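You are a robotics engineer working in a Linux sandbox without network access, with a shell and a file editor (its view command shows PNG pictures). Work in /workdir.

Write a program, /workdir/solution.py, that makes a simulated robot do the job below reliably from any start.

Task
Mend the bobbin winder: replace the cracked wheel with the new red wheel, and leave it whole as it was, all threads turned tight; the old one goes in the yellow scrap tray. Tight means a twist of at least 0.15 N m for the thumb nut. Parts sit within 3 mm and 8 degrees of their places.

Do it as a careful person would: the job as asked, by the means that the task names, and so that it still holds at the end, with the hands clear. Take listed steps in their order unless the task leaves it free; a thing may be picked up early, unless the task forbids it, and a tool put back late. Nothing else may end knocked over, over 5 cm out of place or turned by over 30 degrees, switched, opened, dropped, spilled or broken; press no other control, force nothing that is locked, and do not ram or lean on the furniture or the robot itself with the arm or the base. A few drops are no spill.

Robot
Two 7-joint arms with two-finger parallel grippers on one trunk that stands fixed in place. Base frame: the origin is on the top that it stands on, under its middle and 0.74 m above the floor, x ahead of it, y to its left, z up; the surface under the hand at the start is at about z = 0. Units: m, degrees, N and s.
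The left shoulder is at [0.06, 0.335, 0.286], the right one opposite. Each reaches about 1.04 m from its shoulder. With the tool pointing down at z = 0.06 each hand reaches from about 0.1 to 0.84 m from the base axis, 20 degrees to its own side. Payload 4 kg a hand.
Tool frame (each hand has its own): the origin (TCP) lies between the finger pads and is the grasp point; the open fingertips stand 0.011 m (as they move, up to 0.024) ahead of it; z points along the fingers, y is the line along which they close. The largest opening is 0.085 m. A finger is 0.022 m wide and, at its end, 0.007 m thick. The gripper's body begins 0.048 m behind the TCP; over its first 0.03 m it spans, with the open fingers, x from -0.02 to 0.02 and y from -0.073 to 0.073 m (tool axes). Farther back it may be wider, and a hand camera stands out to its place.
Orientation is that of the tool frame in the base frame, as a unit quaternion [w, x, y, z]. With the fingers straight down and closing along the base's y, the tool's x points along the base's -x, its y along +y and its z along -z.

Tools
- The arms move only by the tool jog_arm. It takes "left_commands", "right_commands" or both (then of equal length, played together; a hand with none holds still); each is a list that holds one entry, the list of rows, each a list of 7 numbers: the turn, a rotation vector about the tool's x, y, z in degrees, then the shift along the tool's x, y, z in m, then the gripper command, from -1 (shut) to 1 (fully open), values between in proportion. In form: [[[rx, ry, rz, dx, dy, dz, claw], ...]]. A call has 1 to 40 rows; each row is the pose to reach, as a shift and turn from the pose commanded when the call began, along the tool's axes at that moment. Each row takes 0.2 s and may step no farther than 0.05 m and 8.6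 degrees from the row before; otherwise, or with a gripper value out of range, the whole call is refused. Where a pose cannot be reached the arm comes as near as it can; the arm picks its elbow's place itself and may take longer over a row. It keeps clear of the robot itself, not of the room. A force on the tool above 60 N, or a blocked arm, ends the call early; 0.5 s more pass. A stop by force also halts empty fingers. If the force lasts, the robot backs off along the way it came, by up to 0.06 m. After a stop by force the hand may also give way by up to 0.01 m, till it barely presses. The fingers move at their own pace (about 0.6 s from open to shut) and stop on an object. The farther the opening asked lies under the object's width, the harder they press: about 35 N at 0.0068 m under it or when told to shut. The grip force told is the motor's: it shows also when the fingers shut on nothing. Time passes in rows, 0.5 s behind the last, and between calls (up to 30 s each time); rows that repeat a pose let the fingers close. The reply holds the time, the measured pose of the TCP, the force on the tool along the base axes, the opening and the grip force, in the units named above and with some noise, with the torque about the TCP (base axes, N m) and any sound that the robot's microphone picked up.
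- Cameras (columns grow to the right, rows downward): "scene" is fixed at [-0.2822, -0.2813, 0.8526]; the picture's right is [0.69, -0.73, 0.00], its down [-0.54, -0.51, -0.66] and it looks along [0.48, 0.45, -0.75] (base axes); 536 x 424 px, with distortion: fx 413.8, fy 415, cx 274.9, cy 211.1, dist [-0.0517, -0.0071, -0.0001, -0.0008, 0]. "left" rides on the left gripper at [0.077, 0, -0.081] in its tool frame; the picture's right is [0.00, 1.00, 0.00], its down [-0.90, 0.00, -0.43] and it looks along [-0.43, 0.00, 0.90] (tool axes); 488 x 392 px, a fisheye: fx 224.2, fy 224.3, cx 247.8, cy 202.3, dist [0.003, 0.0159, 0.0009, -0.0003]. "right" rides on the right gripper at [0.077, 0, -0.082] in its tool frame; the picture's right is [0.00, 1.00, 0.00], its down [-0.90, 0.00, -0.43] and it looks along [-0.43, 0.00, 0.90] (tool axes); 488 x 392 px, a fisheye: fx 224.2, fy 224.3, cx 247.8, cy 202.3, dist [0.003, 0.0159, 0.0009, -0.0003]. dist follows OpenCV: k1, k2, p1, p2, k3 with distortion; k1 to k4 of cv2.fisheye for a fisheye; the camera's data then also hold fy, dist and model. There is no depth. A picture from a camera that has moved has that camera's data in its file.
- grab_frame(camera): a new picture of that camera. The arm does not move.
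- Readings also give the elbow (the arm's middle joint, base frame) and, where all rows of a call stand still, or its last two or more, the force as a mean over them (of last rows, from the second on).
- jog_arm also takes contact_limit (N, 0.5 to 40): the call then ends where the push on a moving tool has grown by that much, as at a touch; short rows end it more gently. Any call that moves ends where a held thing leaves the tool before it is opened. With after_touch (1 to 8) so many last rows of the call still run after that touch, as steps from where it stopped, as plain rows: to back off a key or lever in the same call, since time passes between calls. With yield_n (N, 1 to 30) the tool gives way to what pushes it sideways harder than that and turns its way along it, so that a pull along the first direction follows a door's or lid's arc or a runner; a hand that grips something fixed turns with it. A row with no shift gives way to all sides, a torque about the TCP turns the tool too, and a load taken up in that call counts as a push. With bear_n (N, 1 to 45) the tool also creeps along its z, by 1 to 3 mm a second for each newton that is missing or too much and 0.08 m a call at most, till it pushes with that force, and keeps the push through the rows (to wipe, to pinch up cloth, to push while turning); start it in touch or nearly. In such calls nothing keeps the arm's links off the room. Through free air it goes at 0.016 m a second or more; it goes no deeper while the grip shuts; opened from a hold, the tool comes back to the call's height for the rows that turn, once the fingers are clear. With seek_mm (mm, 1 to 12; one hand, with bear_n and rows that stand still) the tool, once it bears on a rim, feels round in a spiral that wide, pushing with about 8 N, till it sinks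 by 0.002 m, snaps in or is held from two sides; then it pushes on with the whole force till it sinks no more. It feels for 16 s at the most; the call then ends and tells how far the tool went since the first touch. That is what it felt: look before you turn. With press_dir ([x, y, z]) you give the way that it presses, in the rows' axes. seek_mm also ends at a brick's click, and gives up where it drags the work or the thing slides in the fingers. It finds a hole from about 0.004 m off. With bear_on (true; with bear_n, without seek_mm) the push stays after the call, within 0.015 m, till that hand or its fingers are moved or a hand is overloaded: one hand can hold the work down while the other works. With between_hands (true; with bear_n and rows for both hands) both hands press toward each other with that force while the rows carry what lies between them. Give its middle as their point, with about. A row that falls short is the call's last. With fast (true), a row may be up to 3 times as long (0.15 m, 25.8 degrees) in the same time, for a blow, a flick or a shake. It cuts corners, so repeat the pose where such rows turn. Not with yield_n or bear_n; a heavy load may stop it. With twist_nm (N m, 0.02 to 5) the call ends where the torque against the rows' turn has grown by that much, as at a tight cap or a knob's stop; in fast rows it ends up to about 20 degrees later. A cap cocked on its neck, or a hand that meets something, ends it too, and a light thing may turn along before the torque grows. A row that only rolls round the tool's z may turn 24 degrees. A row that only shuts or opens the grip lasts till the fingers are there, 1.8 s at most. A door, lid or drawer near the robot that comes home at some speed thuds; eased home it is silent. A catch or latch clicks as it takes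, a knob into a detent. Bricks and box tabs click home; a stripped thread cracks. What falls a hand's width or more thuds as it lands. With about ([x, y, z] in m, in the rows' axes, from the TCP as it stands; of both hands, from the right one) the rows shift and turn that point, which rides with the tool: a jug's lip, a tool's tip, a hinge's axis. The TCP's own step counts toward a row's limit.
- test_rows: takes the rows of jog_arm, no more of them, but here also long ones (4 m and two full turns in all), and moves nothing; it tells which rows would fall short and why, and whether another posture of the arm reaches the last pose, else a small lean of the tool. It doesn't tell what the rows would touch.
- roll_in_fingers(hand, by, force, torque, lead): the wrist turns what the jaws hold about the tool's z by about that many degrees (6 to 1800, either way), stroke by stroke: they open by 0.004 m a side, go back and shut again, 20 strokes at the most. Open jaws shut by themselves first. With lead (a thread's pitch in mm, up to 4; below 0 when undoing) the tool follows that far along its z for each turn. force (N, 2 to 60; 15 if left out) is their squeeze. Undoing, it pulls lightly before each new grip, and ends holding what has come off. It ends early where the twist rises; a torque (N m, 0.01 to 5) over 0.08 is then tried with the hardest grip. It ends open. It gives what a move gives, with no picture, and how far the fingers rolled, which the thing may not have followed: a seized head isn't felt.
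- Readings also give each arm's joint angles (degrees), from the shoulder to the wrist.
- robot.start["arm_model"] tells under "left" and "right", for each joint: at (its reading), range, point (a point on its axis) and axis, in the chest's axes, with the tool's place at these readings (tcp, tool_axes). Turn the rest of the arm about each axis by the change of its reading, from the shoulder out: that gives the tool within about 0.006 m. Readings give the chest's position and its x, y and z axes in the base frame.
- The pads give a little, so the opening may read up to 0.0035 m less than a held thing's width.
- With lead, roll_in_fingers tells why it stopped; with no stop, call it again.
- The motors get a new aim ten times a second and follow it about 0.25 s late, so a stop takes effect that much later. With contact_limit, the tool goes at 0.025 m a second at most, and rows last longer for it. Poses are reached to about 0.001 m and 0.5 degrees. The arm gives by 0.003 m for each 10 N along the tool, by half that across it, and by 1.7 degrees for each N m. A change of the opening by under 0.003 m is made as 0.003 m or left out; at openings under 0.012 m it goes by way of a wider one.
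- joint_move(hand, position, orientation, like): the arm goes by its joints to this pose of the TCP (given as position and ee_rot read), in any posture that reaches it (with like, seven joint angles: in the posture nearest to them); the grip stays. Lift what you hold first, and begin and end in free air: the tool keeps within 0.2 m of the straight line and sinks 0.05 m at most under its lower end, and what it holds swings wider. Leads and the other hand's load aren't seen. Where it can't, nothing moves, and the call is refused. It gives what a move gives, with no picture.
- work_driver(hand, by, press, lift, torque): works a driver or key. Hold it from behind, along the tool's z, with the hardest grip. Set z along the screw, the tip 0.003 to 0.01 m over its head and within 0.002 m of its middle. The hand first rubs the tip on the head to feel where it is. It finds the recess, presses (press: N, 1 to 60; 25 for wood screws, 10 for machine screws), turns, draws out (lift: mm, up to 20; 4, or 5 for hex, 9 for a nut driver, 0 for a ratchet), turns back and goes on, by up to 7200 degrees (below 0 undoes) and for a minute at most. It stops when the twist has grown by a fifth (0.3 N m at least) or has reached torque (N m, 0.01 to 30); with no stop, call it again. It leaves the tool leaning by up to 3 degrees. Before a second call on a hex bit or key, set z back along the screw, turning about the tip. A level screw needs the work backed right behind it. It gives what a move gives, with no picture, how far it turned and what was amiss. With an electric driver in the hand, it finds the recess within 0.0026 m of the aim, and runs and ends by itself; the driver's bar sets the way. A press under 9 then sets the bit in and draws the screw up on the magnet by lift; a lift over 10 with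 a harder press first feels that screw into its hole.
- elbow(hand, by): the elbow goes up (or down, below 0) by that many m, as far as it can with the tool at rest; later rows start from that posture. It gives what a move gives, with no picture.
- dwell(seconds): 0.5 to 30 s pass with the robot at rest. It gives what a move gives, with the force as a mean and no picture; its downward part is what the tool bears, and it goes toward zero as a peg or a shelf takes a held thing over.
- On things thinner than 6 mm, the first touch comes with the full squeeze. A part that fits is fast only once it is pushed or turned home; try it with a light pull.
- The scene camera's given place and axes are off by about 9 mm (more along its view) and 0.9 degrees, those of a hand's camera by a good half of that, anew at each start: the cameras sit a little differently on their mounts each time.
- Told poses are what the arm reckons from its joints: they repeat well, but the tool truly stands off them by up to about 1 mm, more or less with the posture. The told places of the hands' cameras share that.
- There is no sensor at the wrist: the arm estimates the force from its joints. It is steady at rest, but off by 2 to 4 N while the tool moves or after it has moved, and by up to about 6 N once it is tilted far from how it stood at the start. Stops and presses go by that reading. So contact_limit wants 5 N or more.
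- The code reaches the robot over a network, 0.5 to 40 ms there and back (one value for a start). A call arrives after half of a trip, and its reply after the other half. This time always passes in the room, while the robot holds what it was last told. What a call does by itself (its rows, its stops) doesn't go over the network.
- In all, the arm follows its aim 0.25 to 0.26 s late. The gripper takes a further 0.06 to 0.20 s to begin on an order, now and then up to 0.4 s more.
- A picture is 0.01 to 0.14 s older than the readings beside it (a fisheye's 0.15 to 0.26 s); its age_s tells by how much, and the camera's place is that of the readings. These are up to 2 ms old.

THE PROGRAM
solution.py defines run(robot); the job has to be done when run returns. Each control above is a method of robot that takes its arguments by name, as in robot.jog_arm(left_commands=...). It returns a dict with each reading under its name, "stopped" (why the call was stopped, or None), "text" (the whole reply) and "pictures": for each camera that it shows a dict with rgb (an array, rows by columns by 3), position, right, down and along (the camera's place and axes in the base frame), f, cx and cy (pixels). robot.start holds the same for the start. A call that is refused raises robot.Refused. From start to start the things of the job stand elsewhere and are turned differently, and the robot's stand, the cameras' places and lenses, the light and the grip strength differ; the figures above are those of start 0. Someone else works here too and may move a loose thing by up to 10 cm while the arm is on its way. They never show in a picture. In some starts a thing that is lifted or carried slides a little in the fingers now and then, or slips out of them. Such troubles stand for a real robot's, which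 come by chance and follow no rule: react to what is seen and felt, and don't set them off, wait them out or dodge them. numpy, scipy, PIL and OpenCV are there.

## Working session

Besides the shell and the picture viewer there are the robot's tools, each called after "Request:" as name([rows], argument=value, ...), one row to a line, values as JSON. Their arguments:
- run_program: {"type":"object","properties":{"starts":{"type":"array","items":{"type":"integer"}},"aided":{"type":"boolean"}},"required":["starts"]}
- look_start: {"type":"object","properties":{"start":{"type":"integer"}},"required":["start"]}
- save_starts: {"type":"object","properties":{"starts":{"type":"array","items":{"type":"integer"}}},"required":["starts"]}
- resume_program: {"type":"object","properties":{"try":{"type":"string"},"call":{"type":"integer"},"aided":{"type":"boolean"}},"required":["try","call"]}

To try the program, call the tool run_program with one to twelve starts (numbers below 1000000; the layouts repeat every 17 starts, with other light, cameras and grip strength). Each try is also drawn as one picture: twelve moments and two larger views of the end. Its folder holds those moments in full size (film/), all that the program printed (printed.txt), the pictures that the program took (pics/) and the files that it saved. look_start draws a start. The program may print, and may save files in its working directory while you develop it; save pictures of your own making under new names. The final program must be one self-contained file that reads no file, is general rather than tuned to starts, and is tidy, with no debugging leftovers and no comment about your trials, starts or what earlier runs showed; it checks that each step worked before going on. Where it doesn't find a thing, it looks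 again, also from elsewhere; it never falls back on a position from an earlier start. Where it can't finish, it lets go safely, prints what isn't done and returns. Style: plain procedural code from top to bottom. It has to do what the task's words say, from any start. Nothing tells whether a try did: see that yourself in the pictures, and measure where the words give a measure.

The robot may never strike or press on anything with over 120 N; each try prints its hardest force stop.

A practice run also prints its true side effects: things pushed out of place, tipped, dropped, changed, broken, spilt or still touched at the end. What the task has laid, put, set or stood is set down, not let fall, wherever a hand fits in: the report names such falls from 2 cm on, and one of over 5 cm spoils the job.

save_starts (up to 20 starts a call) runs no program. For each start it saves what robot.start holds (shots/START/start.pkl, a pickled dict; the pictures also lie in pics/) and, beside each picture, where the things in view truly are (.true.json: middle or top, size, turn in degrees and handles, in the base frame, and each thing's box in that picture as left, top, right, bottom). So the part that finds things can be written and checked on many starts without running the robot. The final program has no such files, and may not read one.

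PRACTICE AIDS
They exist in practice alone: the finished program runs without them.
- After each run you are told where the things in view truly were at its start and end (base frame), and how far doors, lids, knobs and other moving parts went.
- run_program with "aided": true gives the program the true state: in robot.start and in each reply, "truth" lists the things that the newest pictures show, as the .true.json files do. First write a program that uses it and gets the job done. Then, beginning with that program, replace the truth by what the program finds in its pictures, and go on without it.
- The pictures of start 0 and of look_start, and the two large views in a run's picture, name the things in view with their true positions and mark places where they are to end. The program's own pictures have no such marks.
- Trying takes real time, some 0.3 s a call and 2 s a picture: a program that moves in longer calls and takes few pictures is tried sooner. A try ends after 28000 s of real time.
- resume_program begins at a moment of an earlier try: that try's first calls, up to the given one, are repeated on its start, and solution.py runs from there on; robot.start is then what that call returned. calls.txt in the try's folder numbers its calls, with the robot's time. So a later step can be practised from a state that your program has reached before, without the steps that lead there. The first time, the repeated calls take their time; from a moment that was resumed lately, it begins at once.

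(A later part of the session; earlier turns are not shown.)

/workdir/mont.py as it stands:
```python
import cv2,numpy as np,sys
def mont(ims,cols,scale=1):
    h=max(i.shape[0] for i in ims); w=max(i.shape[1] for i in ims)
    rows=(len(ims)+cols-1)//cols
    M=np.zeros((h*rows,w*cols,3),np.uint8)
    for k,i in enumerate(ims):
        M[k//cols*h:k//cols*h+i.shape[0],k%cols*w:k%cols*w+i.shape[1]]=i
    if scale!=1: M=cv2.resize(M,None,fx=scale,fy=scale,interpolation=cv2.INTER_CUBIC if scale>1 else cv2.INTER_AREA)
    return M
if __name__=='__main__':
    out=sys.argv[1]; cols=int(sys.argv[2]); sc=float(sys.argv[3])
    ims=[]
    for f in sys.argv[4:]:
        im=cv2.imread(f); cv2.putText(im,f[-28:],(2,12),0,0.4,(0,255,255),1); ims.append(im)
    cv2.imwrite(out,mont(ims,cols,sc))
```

View /workdir/v/a.png

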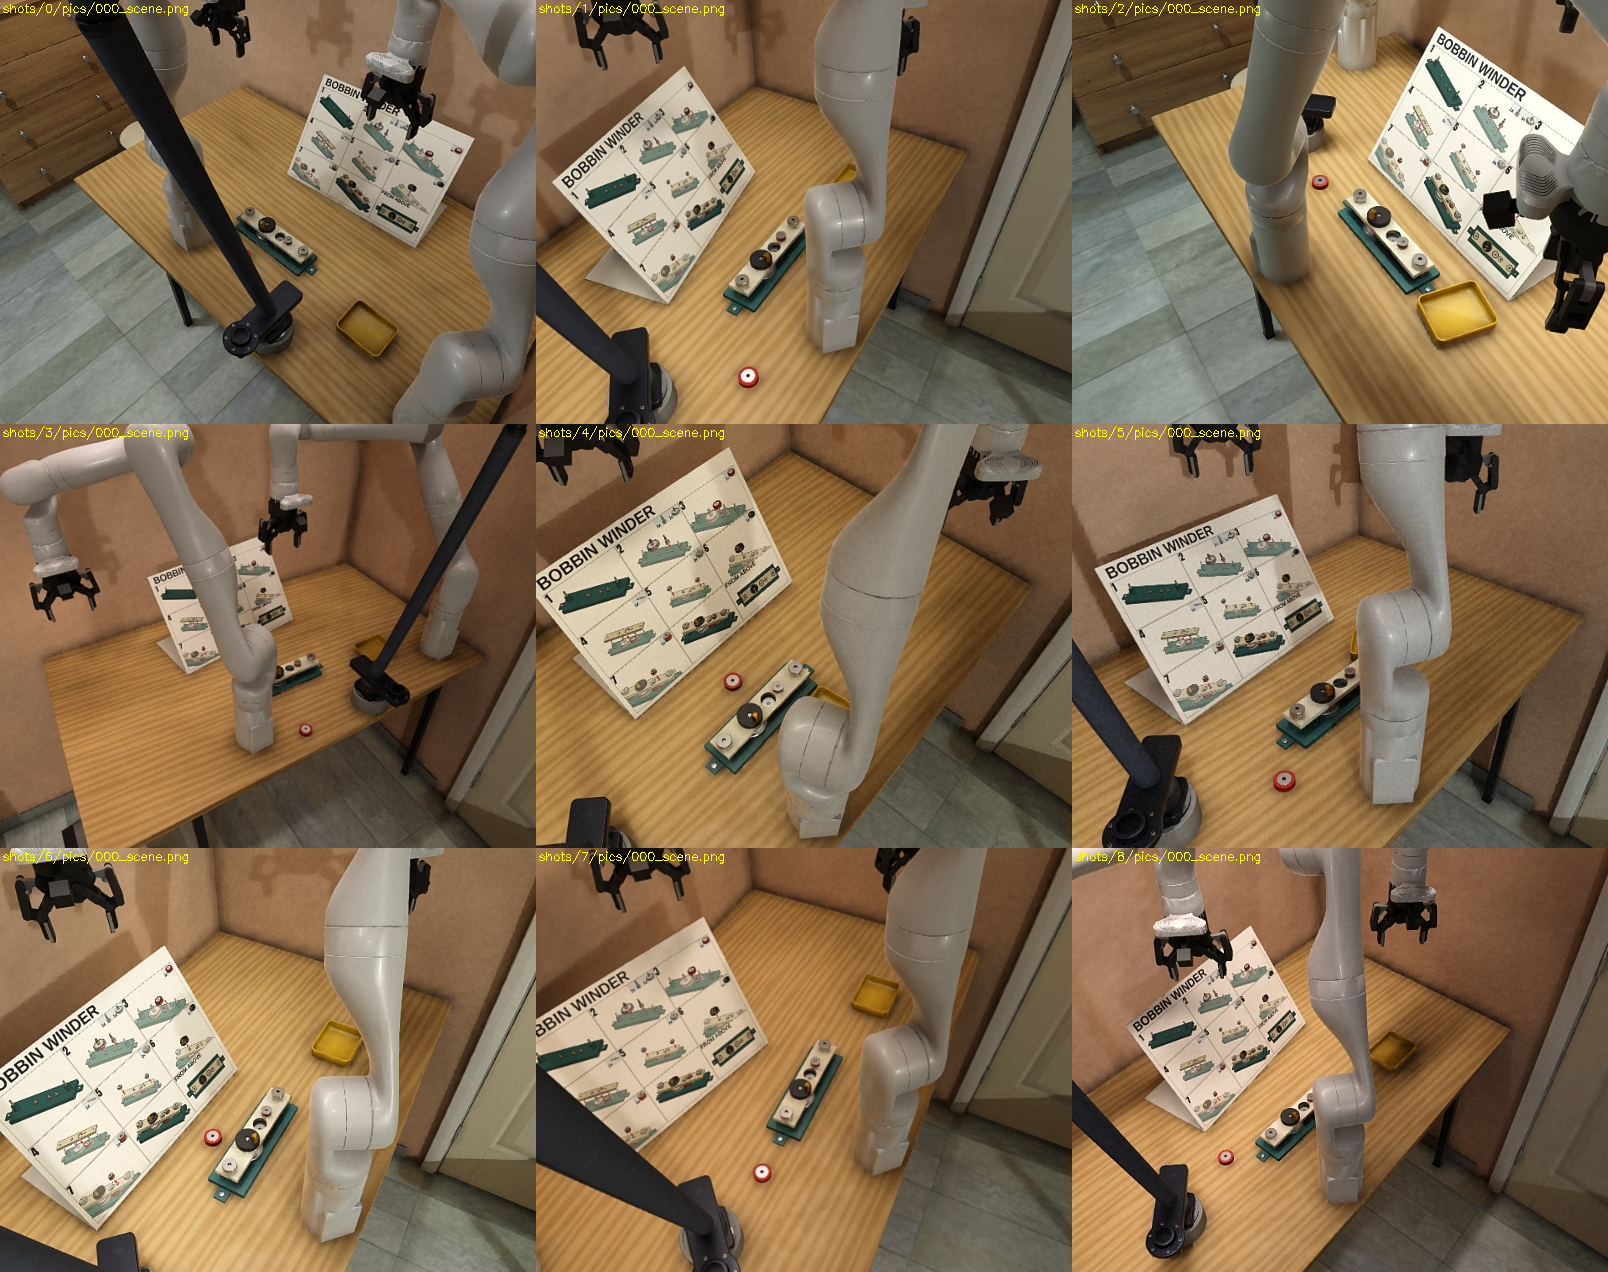

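View /workdir/v/b.png

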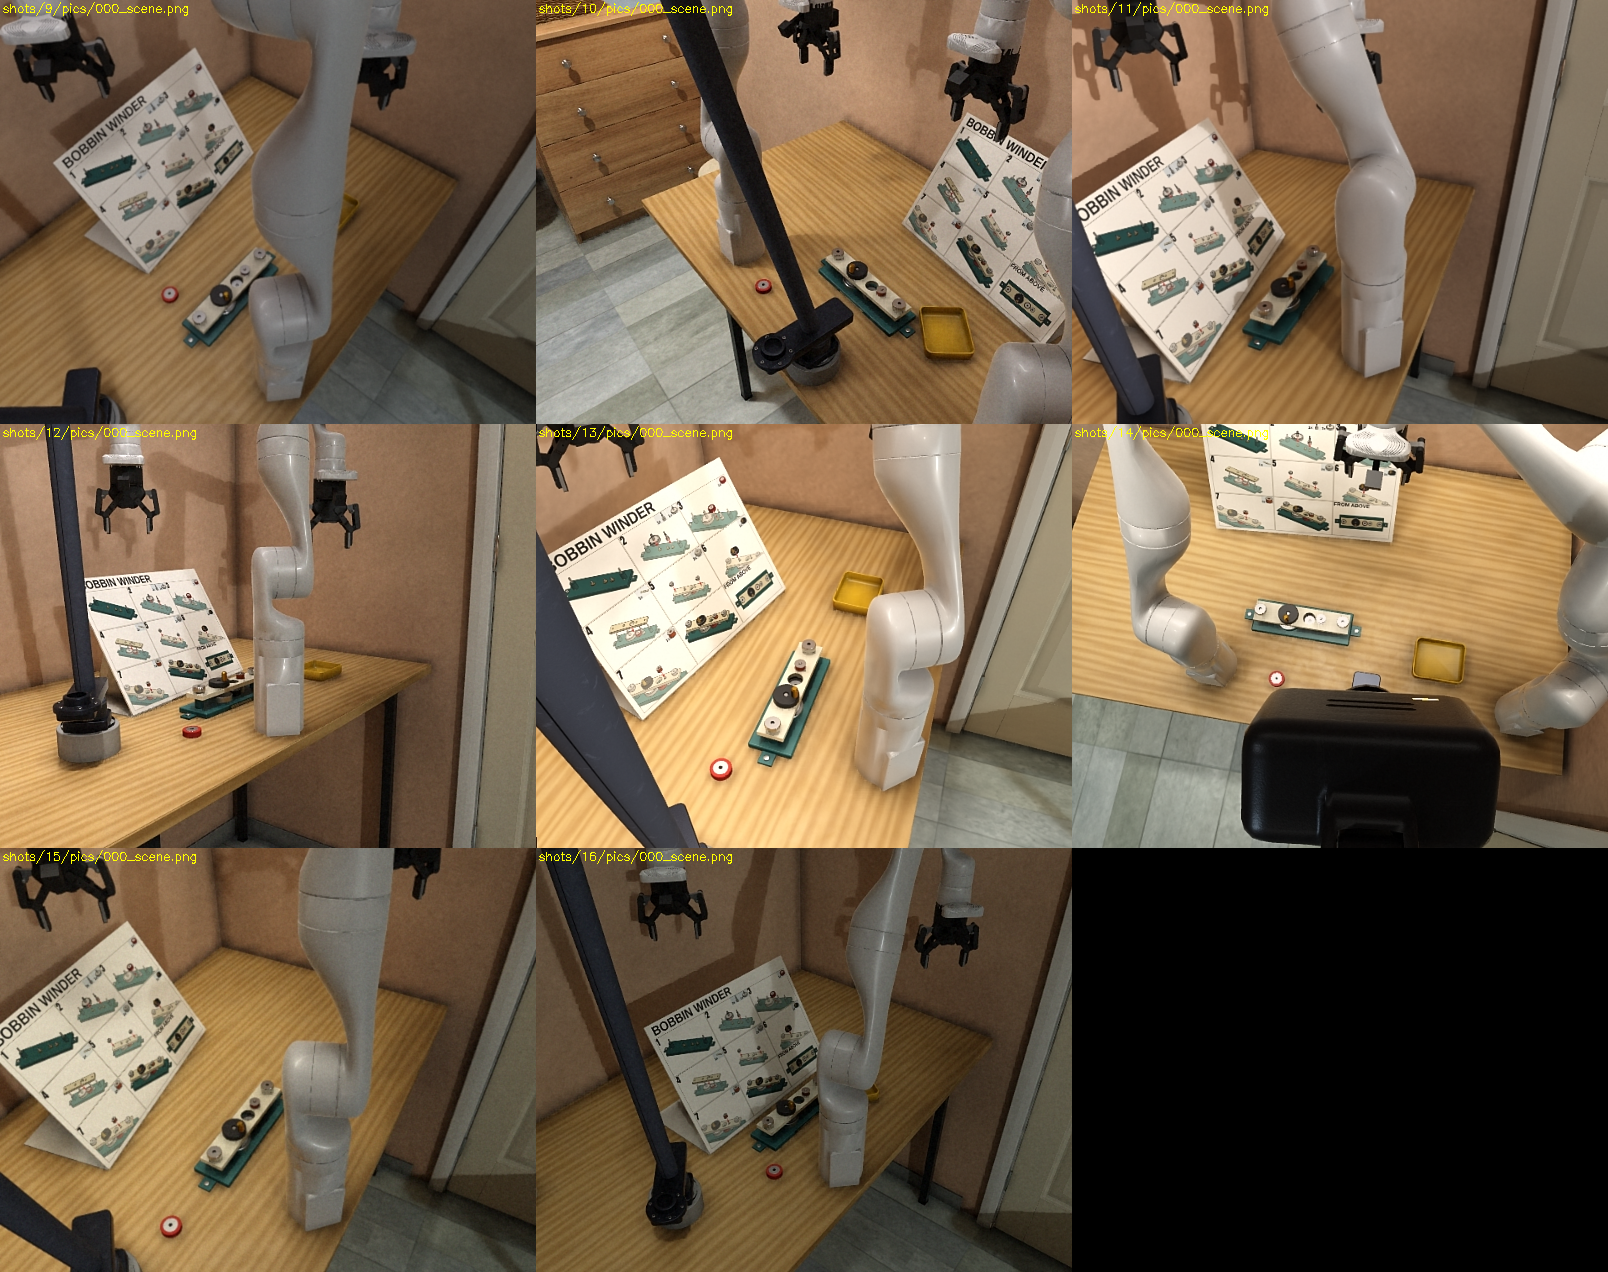

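```bash
cd /workdir; cat > lib0.py <<'E'
import numpy as np, cv2, pickle
from scipy.spatial.transform import Rotation as Rot, Slerp

def quat_R(q):
    return Rot.from_quat([q[1], q[2], q[3], q[0]]).as_matrix()
def R_quat(R):
    q = Rot.from_matrix(R).as_quat()
    return [float(q[3]), float(q[0]), float(q[1]), float(q[2])]
def down(yaw):
    """tool pointing down; yaw = direction of tool x (camera side) in degrees"""
    a = np.radians(yaw)
    x = np.array([np.cos(a), np.sin(a), 0]); z = np.array([0, 0, -1.0])
    return np.column_stack([x, np.cross(z, x), z])
class S: pass
def init(robot):
    S.robot = robot; S.last = robot.start
    S.cmd = {h: (np.array(robot.start[h + '_position']), quat_R(robot.start[h + '_ee_rot'])) for h in ('left', 'right')}
    S.claw = {'left': 1.0, 'right': 1.0}
def meas(h):
    return np.array(S.last[h + '_position']), quat_R(S.last[h + '_ee_rot'])
def rows_to(h, p, R, claw, step=0.04, astep=8.0, frm=None, hold=0):
    p0, R0 = frm or S.cmd[h]
    d = R0.T @ (np.array(p) - p0); rv = Rot.from_matrix(R0.T @ R).as_rotvec(degrees=True)
    n = max(1, int(np.ceil(max(np.linalg.norm(d) / step, np.linalg.norm(rv) / astep))))
    return [[*map(float, rv * (i + 1) / n), *map(float, d * (i + 1) / n), claw] for i in list(range(n)) + [n - 1] * hold]
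def go(h, p, R=None, claw=None, step=0.04, astep=8.0, hold=0, **kw):
    if R is None: R = S.cmd[h][1]
    if claw is not None: S.claw[h] = claw
    rows = rows_to(h, p, R, S.claw[h], step, astep, hold=hold)
    r = S.robot.jog_arm(**{h + '_commands': [rows]}, **kw)
    S.last = r
    S.cmd[h] = (np.array(p, float), R) if not r['stopped'] else meas(h)
    m = meas(h)
    print('go', h, np.round(p, 4), 'err', np.round((m[0] - p) * 1000, 1), round(float(np.degrees(Rot.from_matrix(R.T @ m[1]).magnitude())), 2), 'stop', r['stopped'], 'F', r[h + '_wrist_force'], 'w', r[h + '_gripper_width'], 'J', r[h + '_joint angles'], 't', r['time_s'])
    return r
E
cat > body.py <<'E'
def run(robot):
    init(robot)
    h='left'
    r=go(h,[0.25,0.3,0.3],down(180))
    print(r['text']); print(r.keys(), r['pictures'].keys())
    # leaflet views
    def lookat(cam,target,xdir):
        al=np.array(target)-cam; al/=np.linalg.norm(al)
        dn=np.array(xdir)-al*(al@xdir); dn/=np.linalg.norm(dn)
        ri=np.cross(dn,al)
        C=np.column_stack([ri,dn,al])
        T=np.column_stack([[0,1,0],[-0.903,0,-0.429],[-0.429,0,0.903]])
        R=C@T.T
        u,s,v=np.linalg.svd(R); R=u@v
        return cam-R@np.array([0.077,0,-0.081]),R
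    for y in (0.24,0.10,-0.03):
      for z,x in ((0.17,0.495),(0.06,0.435)):
        tgt=np.array([x,y,z]); cam=tgt+np.array([-0.13,0,0.13])
        p,R=lookat(cam,tgt,np.array([0.3,0,1.0]))
        if y<0.2 and z>0.1 and y>0: go('right',[0.35,-0.3,0.36])
        go(h,p,R)
        robot.grab_frame(camera=h)
    go(h,[0.25,0.16,0.2],down(180))
    for p in ([0.2,0.16,0.12],[0.2,0.22,0.11],[0.2,0.1,0.11],[0.25,0.16,0.06]):
        go(h,p,down(180))
        r=robot.grab_frame(camera=h)
    print(r['text']); print(r.keys(), r['pictures'].keys())
E
cat lib0.py body.py > solution.py
```

```text
(no output)
```

Request:
run_program(starts=[0], aided=true)

```text
start 0: the program ran to its end; ended at 25 s after 23 calls; force stops 0; side effects: none; picture: runs/002_start0/film.png
truly, at the start (base frame, m): drive wheel middle [0.185, 0.188, 0.034], turned -90.0 degrees; winding spindle middle [0.185, 0.116, 0.035], turned -90.0 degrees; red wheel middle [0.1, 0.186, 0.006], turned -117.0 degrees; winder cover middle [0.185, 0.159, 0.039], turned -90.0 degrees; crank wheel middle [0.185, 0.188, 0.06], turned -90.0 degrees; orange bobbin middle [0.185, 0.116, 0.05], turned -90.0 degrees; thumb nut middle [0.185, 0.249, 0.05], turned -90.0 degrees; thumb nut middle [0.185, 0.069, 0.05], turned -90.0 degrees; cracked wheel middle [0.185, 0.143, 0.02], turned -90.0 degrees; winder scrap top [0.145, -0.15, 0.004], turned -90.0 degrees; leaflet middle [0.5, 0.103, 0.133], turned -87.0 degrees; yellow scrap tray middle [0.145, -0.15, 0.013], turned -90.0 degrees
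truly, at the end (base frame, m): drive wheel middle [0.185, 0.188, 0.034], turned -90.0 degrees; winding spindle middle [0.185, 0.116, 0.035], turned -90.0 degrees; red wheel middle [0.1, 0.186, 0.006], turned -117.0 degrees; winder cover middle [0.185, 0.159, 0.039], turned -90.0 degrees; crank wheel middle [0.185, 0.188, 0.06], turned -90.0 degrees; orange bobbin middle [0.185, 0.116, 0.05], turned -90.0 degrees; thumb nut middle [0.185, 0.249, 0.05], turned -90.0 degrees; thumb nut middle [0.185, 0.069, 0.05], turned -90.0 degrees; cracked wheel middle [0.185, 0.143, 0.02], turned -90.0 degrees; winder scrap top [0.145, -0.15, 0.004], turned -90.0 degrees; leaflet middle [0.5, 0.103, 0.133], turned -87.0 degrees; yellow scrap tray middle [0.145, -0.15, 0.013], turned -90.0 degrees
0.0, -80.0]
chest position: [0.0, -0.0001, 0.2858]
chest axes: [[1.0, 0.0, 0.0], [0.0, 1.0, 0.0], [0.0, 0.0, 1.0]]
dict_keys(['stopped', 'text', 'time_s', 'left_position', 'left_ee_rot', 'left_wrist_force', 'left_wrist_torque', 'left_gripper_width', 'left_finger_force', 'left_joint angles', 'left_elbow', 'right_position', 'right_ee_rot', 'right_wrist_force', 'right_wrist_torque', 'right_gripper_width', 'right_finger_force', 'right_joint angles', 'right_elbow', "left joints allow a turn about the tool's z of", 'chest position', 'chest axes', 'truth', 'pictures']) dict_keys([])
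go left [0.4647 0.24   0.2495] err [0.2 0.2 0.6] 0.4 stop None F [-0.4, -2.4, -0.2] w 0.0853 J [-102.9, -24.1, -94.8, 113.1, -34.0, 49.0, -157.3] t 4.4
go left [0.4047 0.24   0.1395] err [-0.7  0.3  0.7] 0.21 stop None F [1.2, -1.7, 0.6] w 0.0853 J [-110.8, -23.8, -111.8, 134.2, -52.9, 25.0, -140.1] t 5.8
go right [ 0.35 -0.3   0.36] err [0.  0.3 0.1] 0.11 stop None F [-0.5, 1.1, -0.7] w 0.0853 J [21.0, -3.3, 14.4, 99.9, 0.8, 83.3, 173.3] t 8.9
go left [0.4647 0.1    0.2495] err [-0.7 -0.9  0.9] 0.29 stop None F [1.0, -1.2, -1.2] w 0.0853 J [-91.5, -45.2, -85.1, 103.0, -50.3, 65.5, -164.5] t 10.5
go left [0.4047 0.1    0.1395] err [-0.7  0.   0.7] 0.18 stop None F [1.0, -2.5, -0.3] w 0.0853 J [-86.1, -50.0, -92.6, 121.4, -63.7, 50.5, -155.7] t 12.0
go left [ 0.4647 -0.03    0.2495] err [ 0.  -0.6  1. ] 0.37 stop None F [-0.2, -1.4, -0.7] w 0.0853 J [-91.2, -64.6, -74.1, 86.1, -65.9, 86.5, -175.6] t 13.6
go left [ 0.4047 -0.03    0.1395] err [ 0.1 -0.4  0.1] 0.16 stop None F [0.9, -1.7, -0.6] w 0.0853 J [-81.6, -73.3, -78.8, 103.2, -73.7, 77.3, -172.2] t 15.0
go left [0.25 0.16 0.2 ] err [-0.3 -0.4  1. ] 0.62 stop None F [0.7, -2.7, -0.7] w 0.0853 J [-77.4, -52.3, -63.2, 126.4, -45.6, 85.6, -148.5] t 17.0
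go left [0.2  0.16 0.12] err [-0.4 -0.5  0.3] 0.28 stop None F [0.5, -0.8, -0.6] w 0.0853 J [-83.4, -77.9, -53.5, 140.3, -53.8, 102.2, -128.3] t 19.1
go left [0.2  0.22 0.11] err [ -0.2 -20.9   4. ] 0.28 stop None F [0.0, -2.5, -1.1] w 0.0853 J [-80.7, -57.6, -66.8, 145.0, -53.2, 75.7, -132.5] t 21.0
go left [0.2  0.1  0.11] err [  0.1 -13.2   4.3] 0.32 stop None F [0.4, -0.7, -1.1] w 0.0853 J [-66.8, -42.4, -94.6, 130.6, -51.7, 58.5, -175.6] t 23.3
go left [0.25 0.16 0.06] err [ -1.1 -12.9   3.2] 0.34 stop None F [0.1, -1.4, 0.3] w 0.0853 J [-90.0, -44.4, -105.5, 137.4, -62.8, 49.5, -149.2] t 24.5
taken
dict_keys(['stopped', 'text', 'taken', 'truth', 'pictures']) dict_keys(['left'])
```

```bash
cd /workdir; ls runs/002_start0 runs/002_start0/pics; cat runs/002_start0/printed.txt | head -30; cat runs/002_start0/calls.txt; python3 mont.py v/a.png 3 1.2 $(ls runs/002_start0/pics/*left.png | tail -10 | head -6); python3 mont.py v/b.png 2 1.7 $(ls runs/002_start0/pics/*left.png | tail -4)
```

```text
runs/002_start0:
calls.txt
film
film.png
pics
printed.txt
solution.py

runs/002_start0/pics:
000_left.json
000_left.png
000_right.json
000_right.png
000_scene.json
000_scene.png
003_left.json
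003_left.png
006_left.json
006_left.png
009_left.json
009_left.png
012_left.json
012_left.png
014_left.json
014_left.png
016_left.json
016_left.png
020_left.json
020_left.png
022_left.json
022_left.png
024_left.json
024_left.png
027_left.json
027_left.png
go left [0.25 0.3  0.3 ] err [-0.3  0.4 -0.4] 0.2 stop None F [1.0, 0.0, -1.0] w 0.0853 J [-26.0, -16.9, -23.8, 119.9, -6.8, 75.6, -175.3] t 2.4
time_s: 2.4
left_position: [0.2497, 0.3004, 0.2996]
left_ee_rot: [0.001, -0.001, 1.0, 0.001]
left_wrist_force: [1.0, 0.0, -1.0]
left_wrist_torque: [0.16, -0.05, 0.15]
left_gripper_width: 0.0853
left_finger_force: 0.0
left_joint angles: [-26.0, -16.9, -23.8, 119.9, -6.8, 75.6, -175.3]
left_elbow: [-0.0539, 0.2808, 0.688]
right_position: [0.3761, 0.0187, 0.342]
right_ee_rot: [0.0, 0.0, 1.0, 0.0]
right_wrist_force: [0.0, -0.1, -0.1]
right_wrist_torque: [0.03, 0.03, 0.07]
right_gripper_width: 0.0853
right_finger_force: 0.1
right_joint angles: [48.5, 21.9, 1.3, 72.6, -0.5, 85.5, 132.8]
right_elbow: [0.168, -0.2159, 0.6759]
left joints allow a turn about the tool's z of: [360.0, -80.0]
chest position: [0.0, -0.0001, 0.2858]
chest axes: [[1.0, 0.0, 0.0], [0.0, 1.0, 0.0], [0.0, 0.0, 1.0]]
dict_keys(['stopped', 'text', 'time_s', 'left_position', 'left_ee_rot', 'left_wrist_force', 'left_wrist_torque', 'left_gripper_width', 'left_finger_force', 'left_joint angles', 'left_elbow', 'right_position', 'right_ee_rot', 'right_wrist_force', 'right_wrist_torque', 'right_gripper_width', 'right_finger_force', 'right_joint angles', 'right_elbow', "left joints allow a turn about the tool's z of", 'chest position', 'chest axes', 'truth', 'pictures']) dict_keys([])
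go left [0.4647 0.24   0.2495] err [0.2 0.2 0.6] 0.4 stop None F [-0.4, -2.4, -0.2] w 0.0853 J [-102.9, -24.1, -94.8, 113.1, -34.0, 49.0, -157.3] t 4.4
go left [0.4047 0.24   0.1395] err [-0.7  0.3  0.7] 0.21 stop None F [1.2, -1.7, 0.6] w 0.0853 J [-110.8, -23.8, -111.8, 134.2, -52.9, 25.0, -140.1] t 5.8
go right [ 0.35 -0.3   0.36] err [0.  0.3 0.1] 0.11 stop None F [-0.5, 1.1, -0.7] w 0.0853 J [21.0, -3.3, 14.4, 99.9, 0.8, 83.3, 173.3] t 8.9
go left [0.4647 0.1    0.2495] err [-0.7 -0.9  0.9] 0.29 stop None F [1.0, -1.2, -1.2] w 0.0853 J [-91.5, -45.2, -85.1, 103.0, -50.3, 65.5, -164.5] t 10.5
go left [0.4047 0.1    0.1395] err [-0.7  0.   0.7] 0.18 stop None F [1.0, -2.5, -0.3] w 0.0853 J [-86.1, -50.0, -92.6, 121.4, -63.7, 50.5, -155.7] t 12.0
go left [ 0.4647 -0.03    0.2495] err [ 0.  -0.6  1. ] 0.37 stop None F [-0.2, -1.4, -0.7] w 0.0853 J [-91.2, -64.6, -74.1, 86.1, -65.9, 86.5, -175.6] t 13.6
go left [ 0.4047 -0.03    0.1395] err [ 0.1 -0.4  0.1] 0.16 stop None F [0.9, -1.7, -0.6] w 0.0853 J [-81.6, -73.3, -78.8, 103.2, -73.7, 77.3, -172.2] t 15.0
go left [0.25 0.16 0.2 ] err [-0.3 -0.4  1. ] 0.62 stop None F [0.7, -2.7, -0.7] w 0.0853 J [-77.4, -52.3, -63.2, 126.4, -45.6, 85.6, -148.5] t 17.0
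1 2.4 s jog_arm
2 4.4 s jog_arm
3 4.5 s grab_frame
4 5.8 s jog_arm
5 5.8 s grab_frame
6 8.9 s jog_arm
7 10.5 s jog_arm
8 10.5 s grab_frame
9 12.0 s jog_arm
10 12.0 s grab_frame
11 13.6 s jog_arm
12 13.7 s grab_frame
13 15.0 s jog_arm
14 15.0 s grab_frame
15 17.0 s jog_arm
16 19.1 s jog_arm
17 19.1 s grab_frame
18 21.0 s jog_arm
19 21.1 s grab_frame
20 23.3 s jog_arm
21 23.3 s grab_frame
22 24.5 s jog_arm
23 24.5 s grab_frame
```

View /workdir/v/a.png

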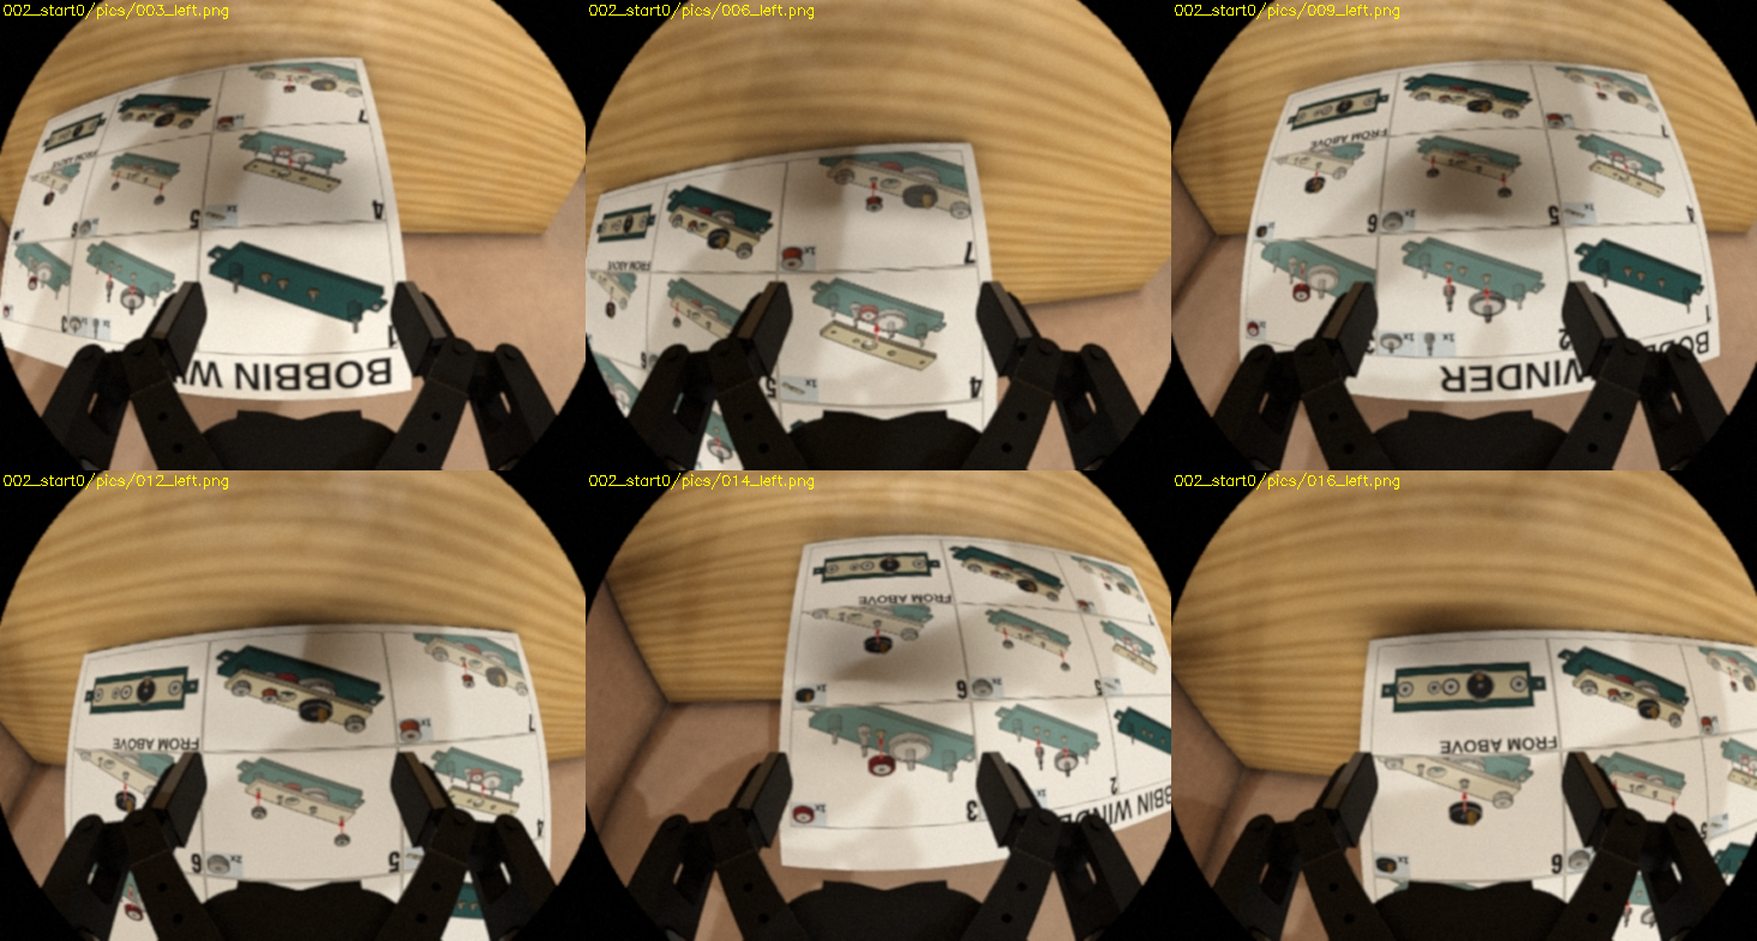

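View /workdir/v/b.png

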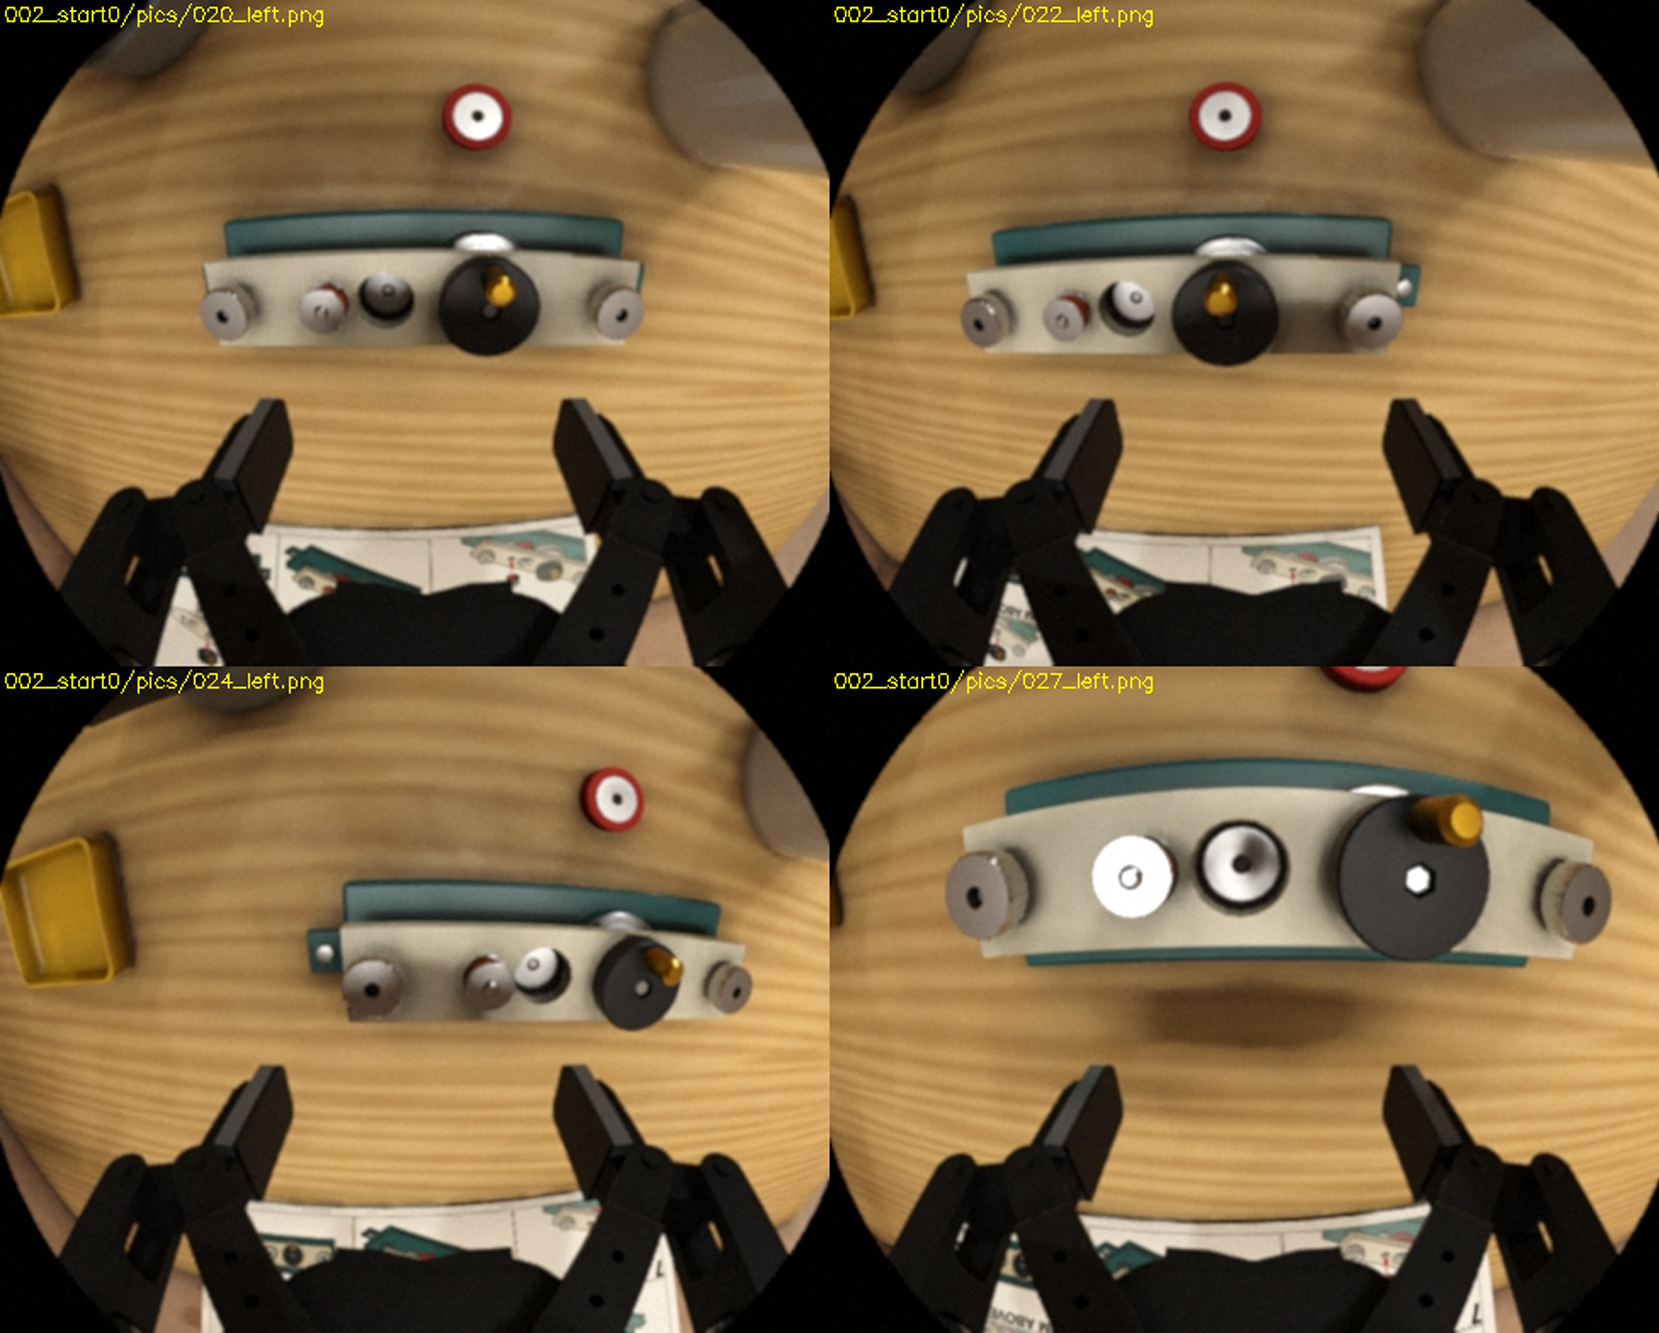

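```bash
cd /workdir; cat > cam.py <<'E'
import numpy as np, cv2, json
def load(path):
    c=json.load(open(path[:-4]+'.json')); c={k:(np.array(v) if isinstance(v,list) else v) for k,v in c.items()}
    c['rgb']=cv2.imread(path)[:,:,::-1].copy(); return c
def project(c,P):
    P=np.asarray(P,float); d=P-c['position']
    x,y,z=d@c['right'],d@c['down'],d@c['along']; k=c['dist']
    if c['model']=='fisheye':
        r=np.hypot(x,y)+1e-12; t=np.arctan2(r,z); t2=t*t
        s=t*(1+t2*(k[0]+t2*(k[1]+t2*(k[2]+t2*k[3]))))/r
        u,v=x*s,y*s
    else:
        x,y=x/z,y/z; r2=x*x+y*y; s=1+r2*(k[0]+r2*(k[1]+r2*k[4]))
        u=x*s+2*k[2]*x*y+k[3]*(r2+2*x*x); v=y*s+k[2]*(r2+2*y*y)+2*k[3]*x*y
    return np.stack([c['cx']+c['f']*u,c['cy']+c['fy']*v],-1)
def plane(c,o,a,b,w,h,res):
    i,j=np.meshgrid(np.arange(int(w/res))*res-w/2,np.arange(int(h/res))*res-h/2)
    P=np.array(o)+i[...,None]*np.array(a)+j[...,None]*np.array(b)
    uv=project(c,P).astype(np.float32)
    return cv2.remap(c['rgb'],uv[...,0],uv[...,1],cv2.INTER_CUBIC)
E
python3 - <<'E'
from cam import *
from mont import mont
a=np.radians(-87); A=np.array([np.cos(a),np.sin(a),0]); n=np.array([-np.sin(a),np.cos(a),0])
up=n*0.153+np.array([0,0,0.265]); up/=np.linalg.norm(up)
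o=np.array([0.5,0.103,0.133])-n*0.02
ims=[]
for k,dx,dy in (('003',-.1,-0.04),('009',0,-0.04),('014',.1,-0.04),('006',-.1,.06),('012',0,.06),('016',.1,.06)):
    c=load(f'runs/002_start0/pics/{k}_left.png')
    ims.append(plane(c,o+A*dx-up*dy,A,-up,0.24,0.22,0.0004)[:,:,::-1])
cv2.imwrite('v/a.png',mont(ims,3))
E
```

```text
(no output)
```

View /workdir/v/a.png

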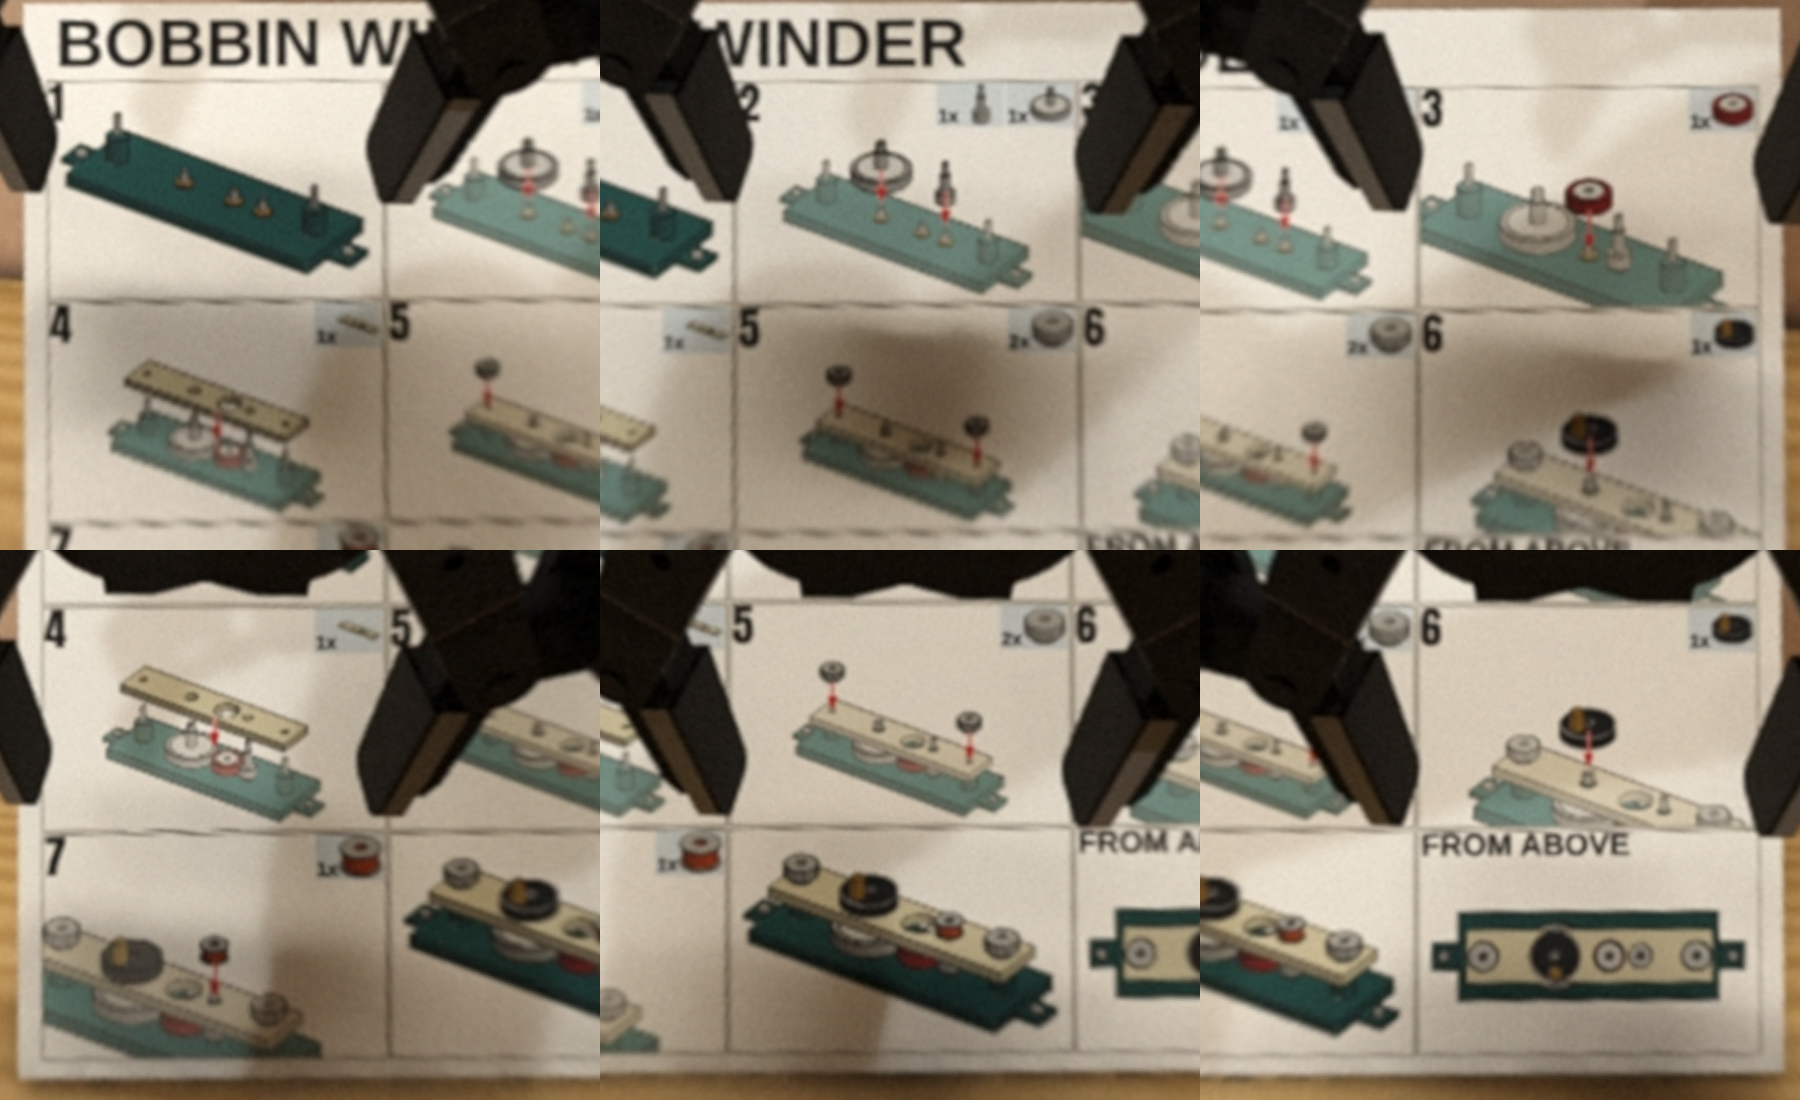

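```bash
cd /workdir; cat >> lib0.py <<'E'
def cl(w): return float(np.clip(2*w/0.085-1,-1,1))
def short(r):
    keep=[l for l in r['text'].split('\n') if not l.startswith(('left_' if S.h=='right' else 'right_','chest'))]
    print('   | '.join(keep))
def truth(r,names=None):
    for t in r.get('truth',[]) if isinstance(r.get('truth'),list) else r.get('truth',{}).get('things',[]):
        if names is None or any(n in t['name'] for n in names): print('    T',t['name'],t.get('centre'),t.get('yaw'),t.get('tilt'),t.get('foot_top_z'))
def pic(h,names=('zz',)):
    r=S.robot.grab_frame(camera=h); truth(r,names); return r
def grip(h,w):
    S.claw[h]=cl(w)
    r=S.robot.jog_arm(**{h+'_commands':[[[0,0,0,0,0,0,S.claw[h]]]]}); S.last=r
    print('grip',w,r[h+'_gripper_width'],r[h+'_finger_force'],r[h+'_wrist_force'],r[h+'_position'],r['time_s'])
    return r
E
cat > body.py <<'E'
def run(robot):
    init(robot)
    h=S.h='right'
    go(h,[0.25,0.1,0.25],down(130))
    R=down(90)
    go(h,[0.185,0.116,0.13],R,cl(0.04)); pic(h)
    # tip height
    for w in (0.085,0.044,0.026,0.0):
        go(h,[0.28,0.05,0.12],R,cl(w)); go(h,[0.28,0.05,0.032],R)
        r=go(h,[0.28,0.05,0.0],R,step=0.002,contact_limit=6); short(r)
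        r=robot.dwell(seconds=0.5); S.last=r; short(r)
        p=meas(h)[0]; go(h,p+[0,0,0.05],R)
        pic(h)
    go(h,[0.28,0.05,0.13],R,cl(0.04))
    go(h,[0.185,0.116,0.13],R)
    go(h,[0.185,0.116,0.070],R,step=0.02); pic(h)
    grip(h,0.0); pic(h)
    for z in (0.072,0.075,0.08,0.09,0.12):
        r=go(h,[0.185,0.116,z],R,step=0.003); short(r)
    pic(h,['bobbin','spindle'])
E
cat lib0.py body.py > solution.py
```

```text
(no output)
```

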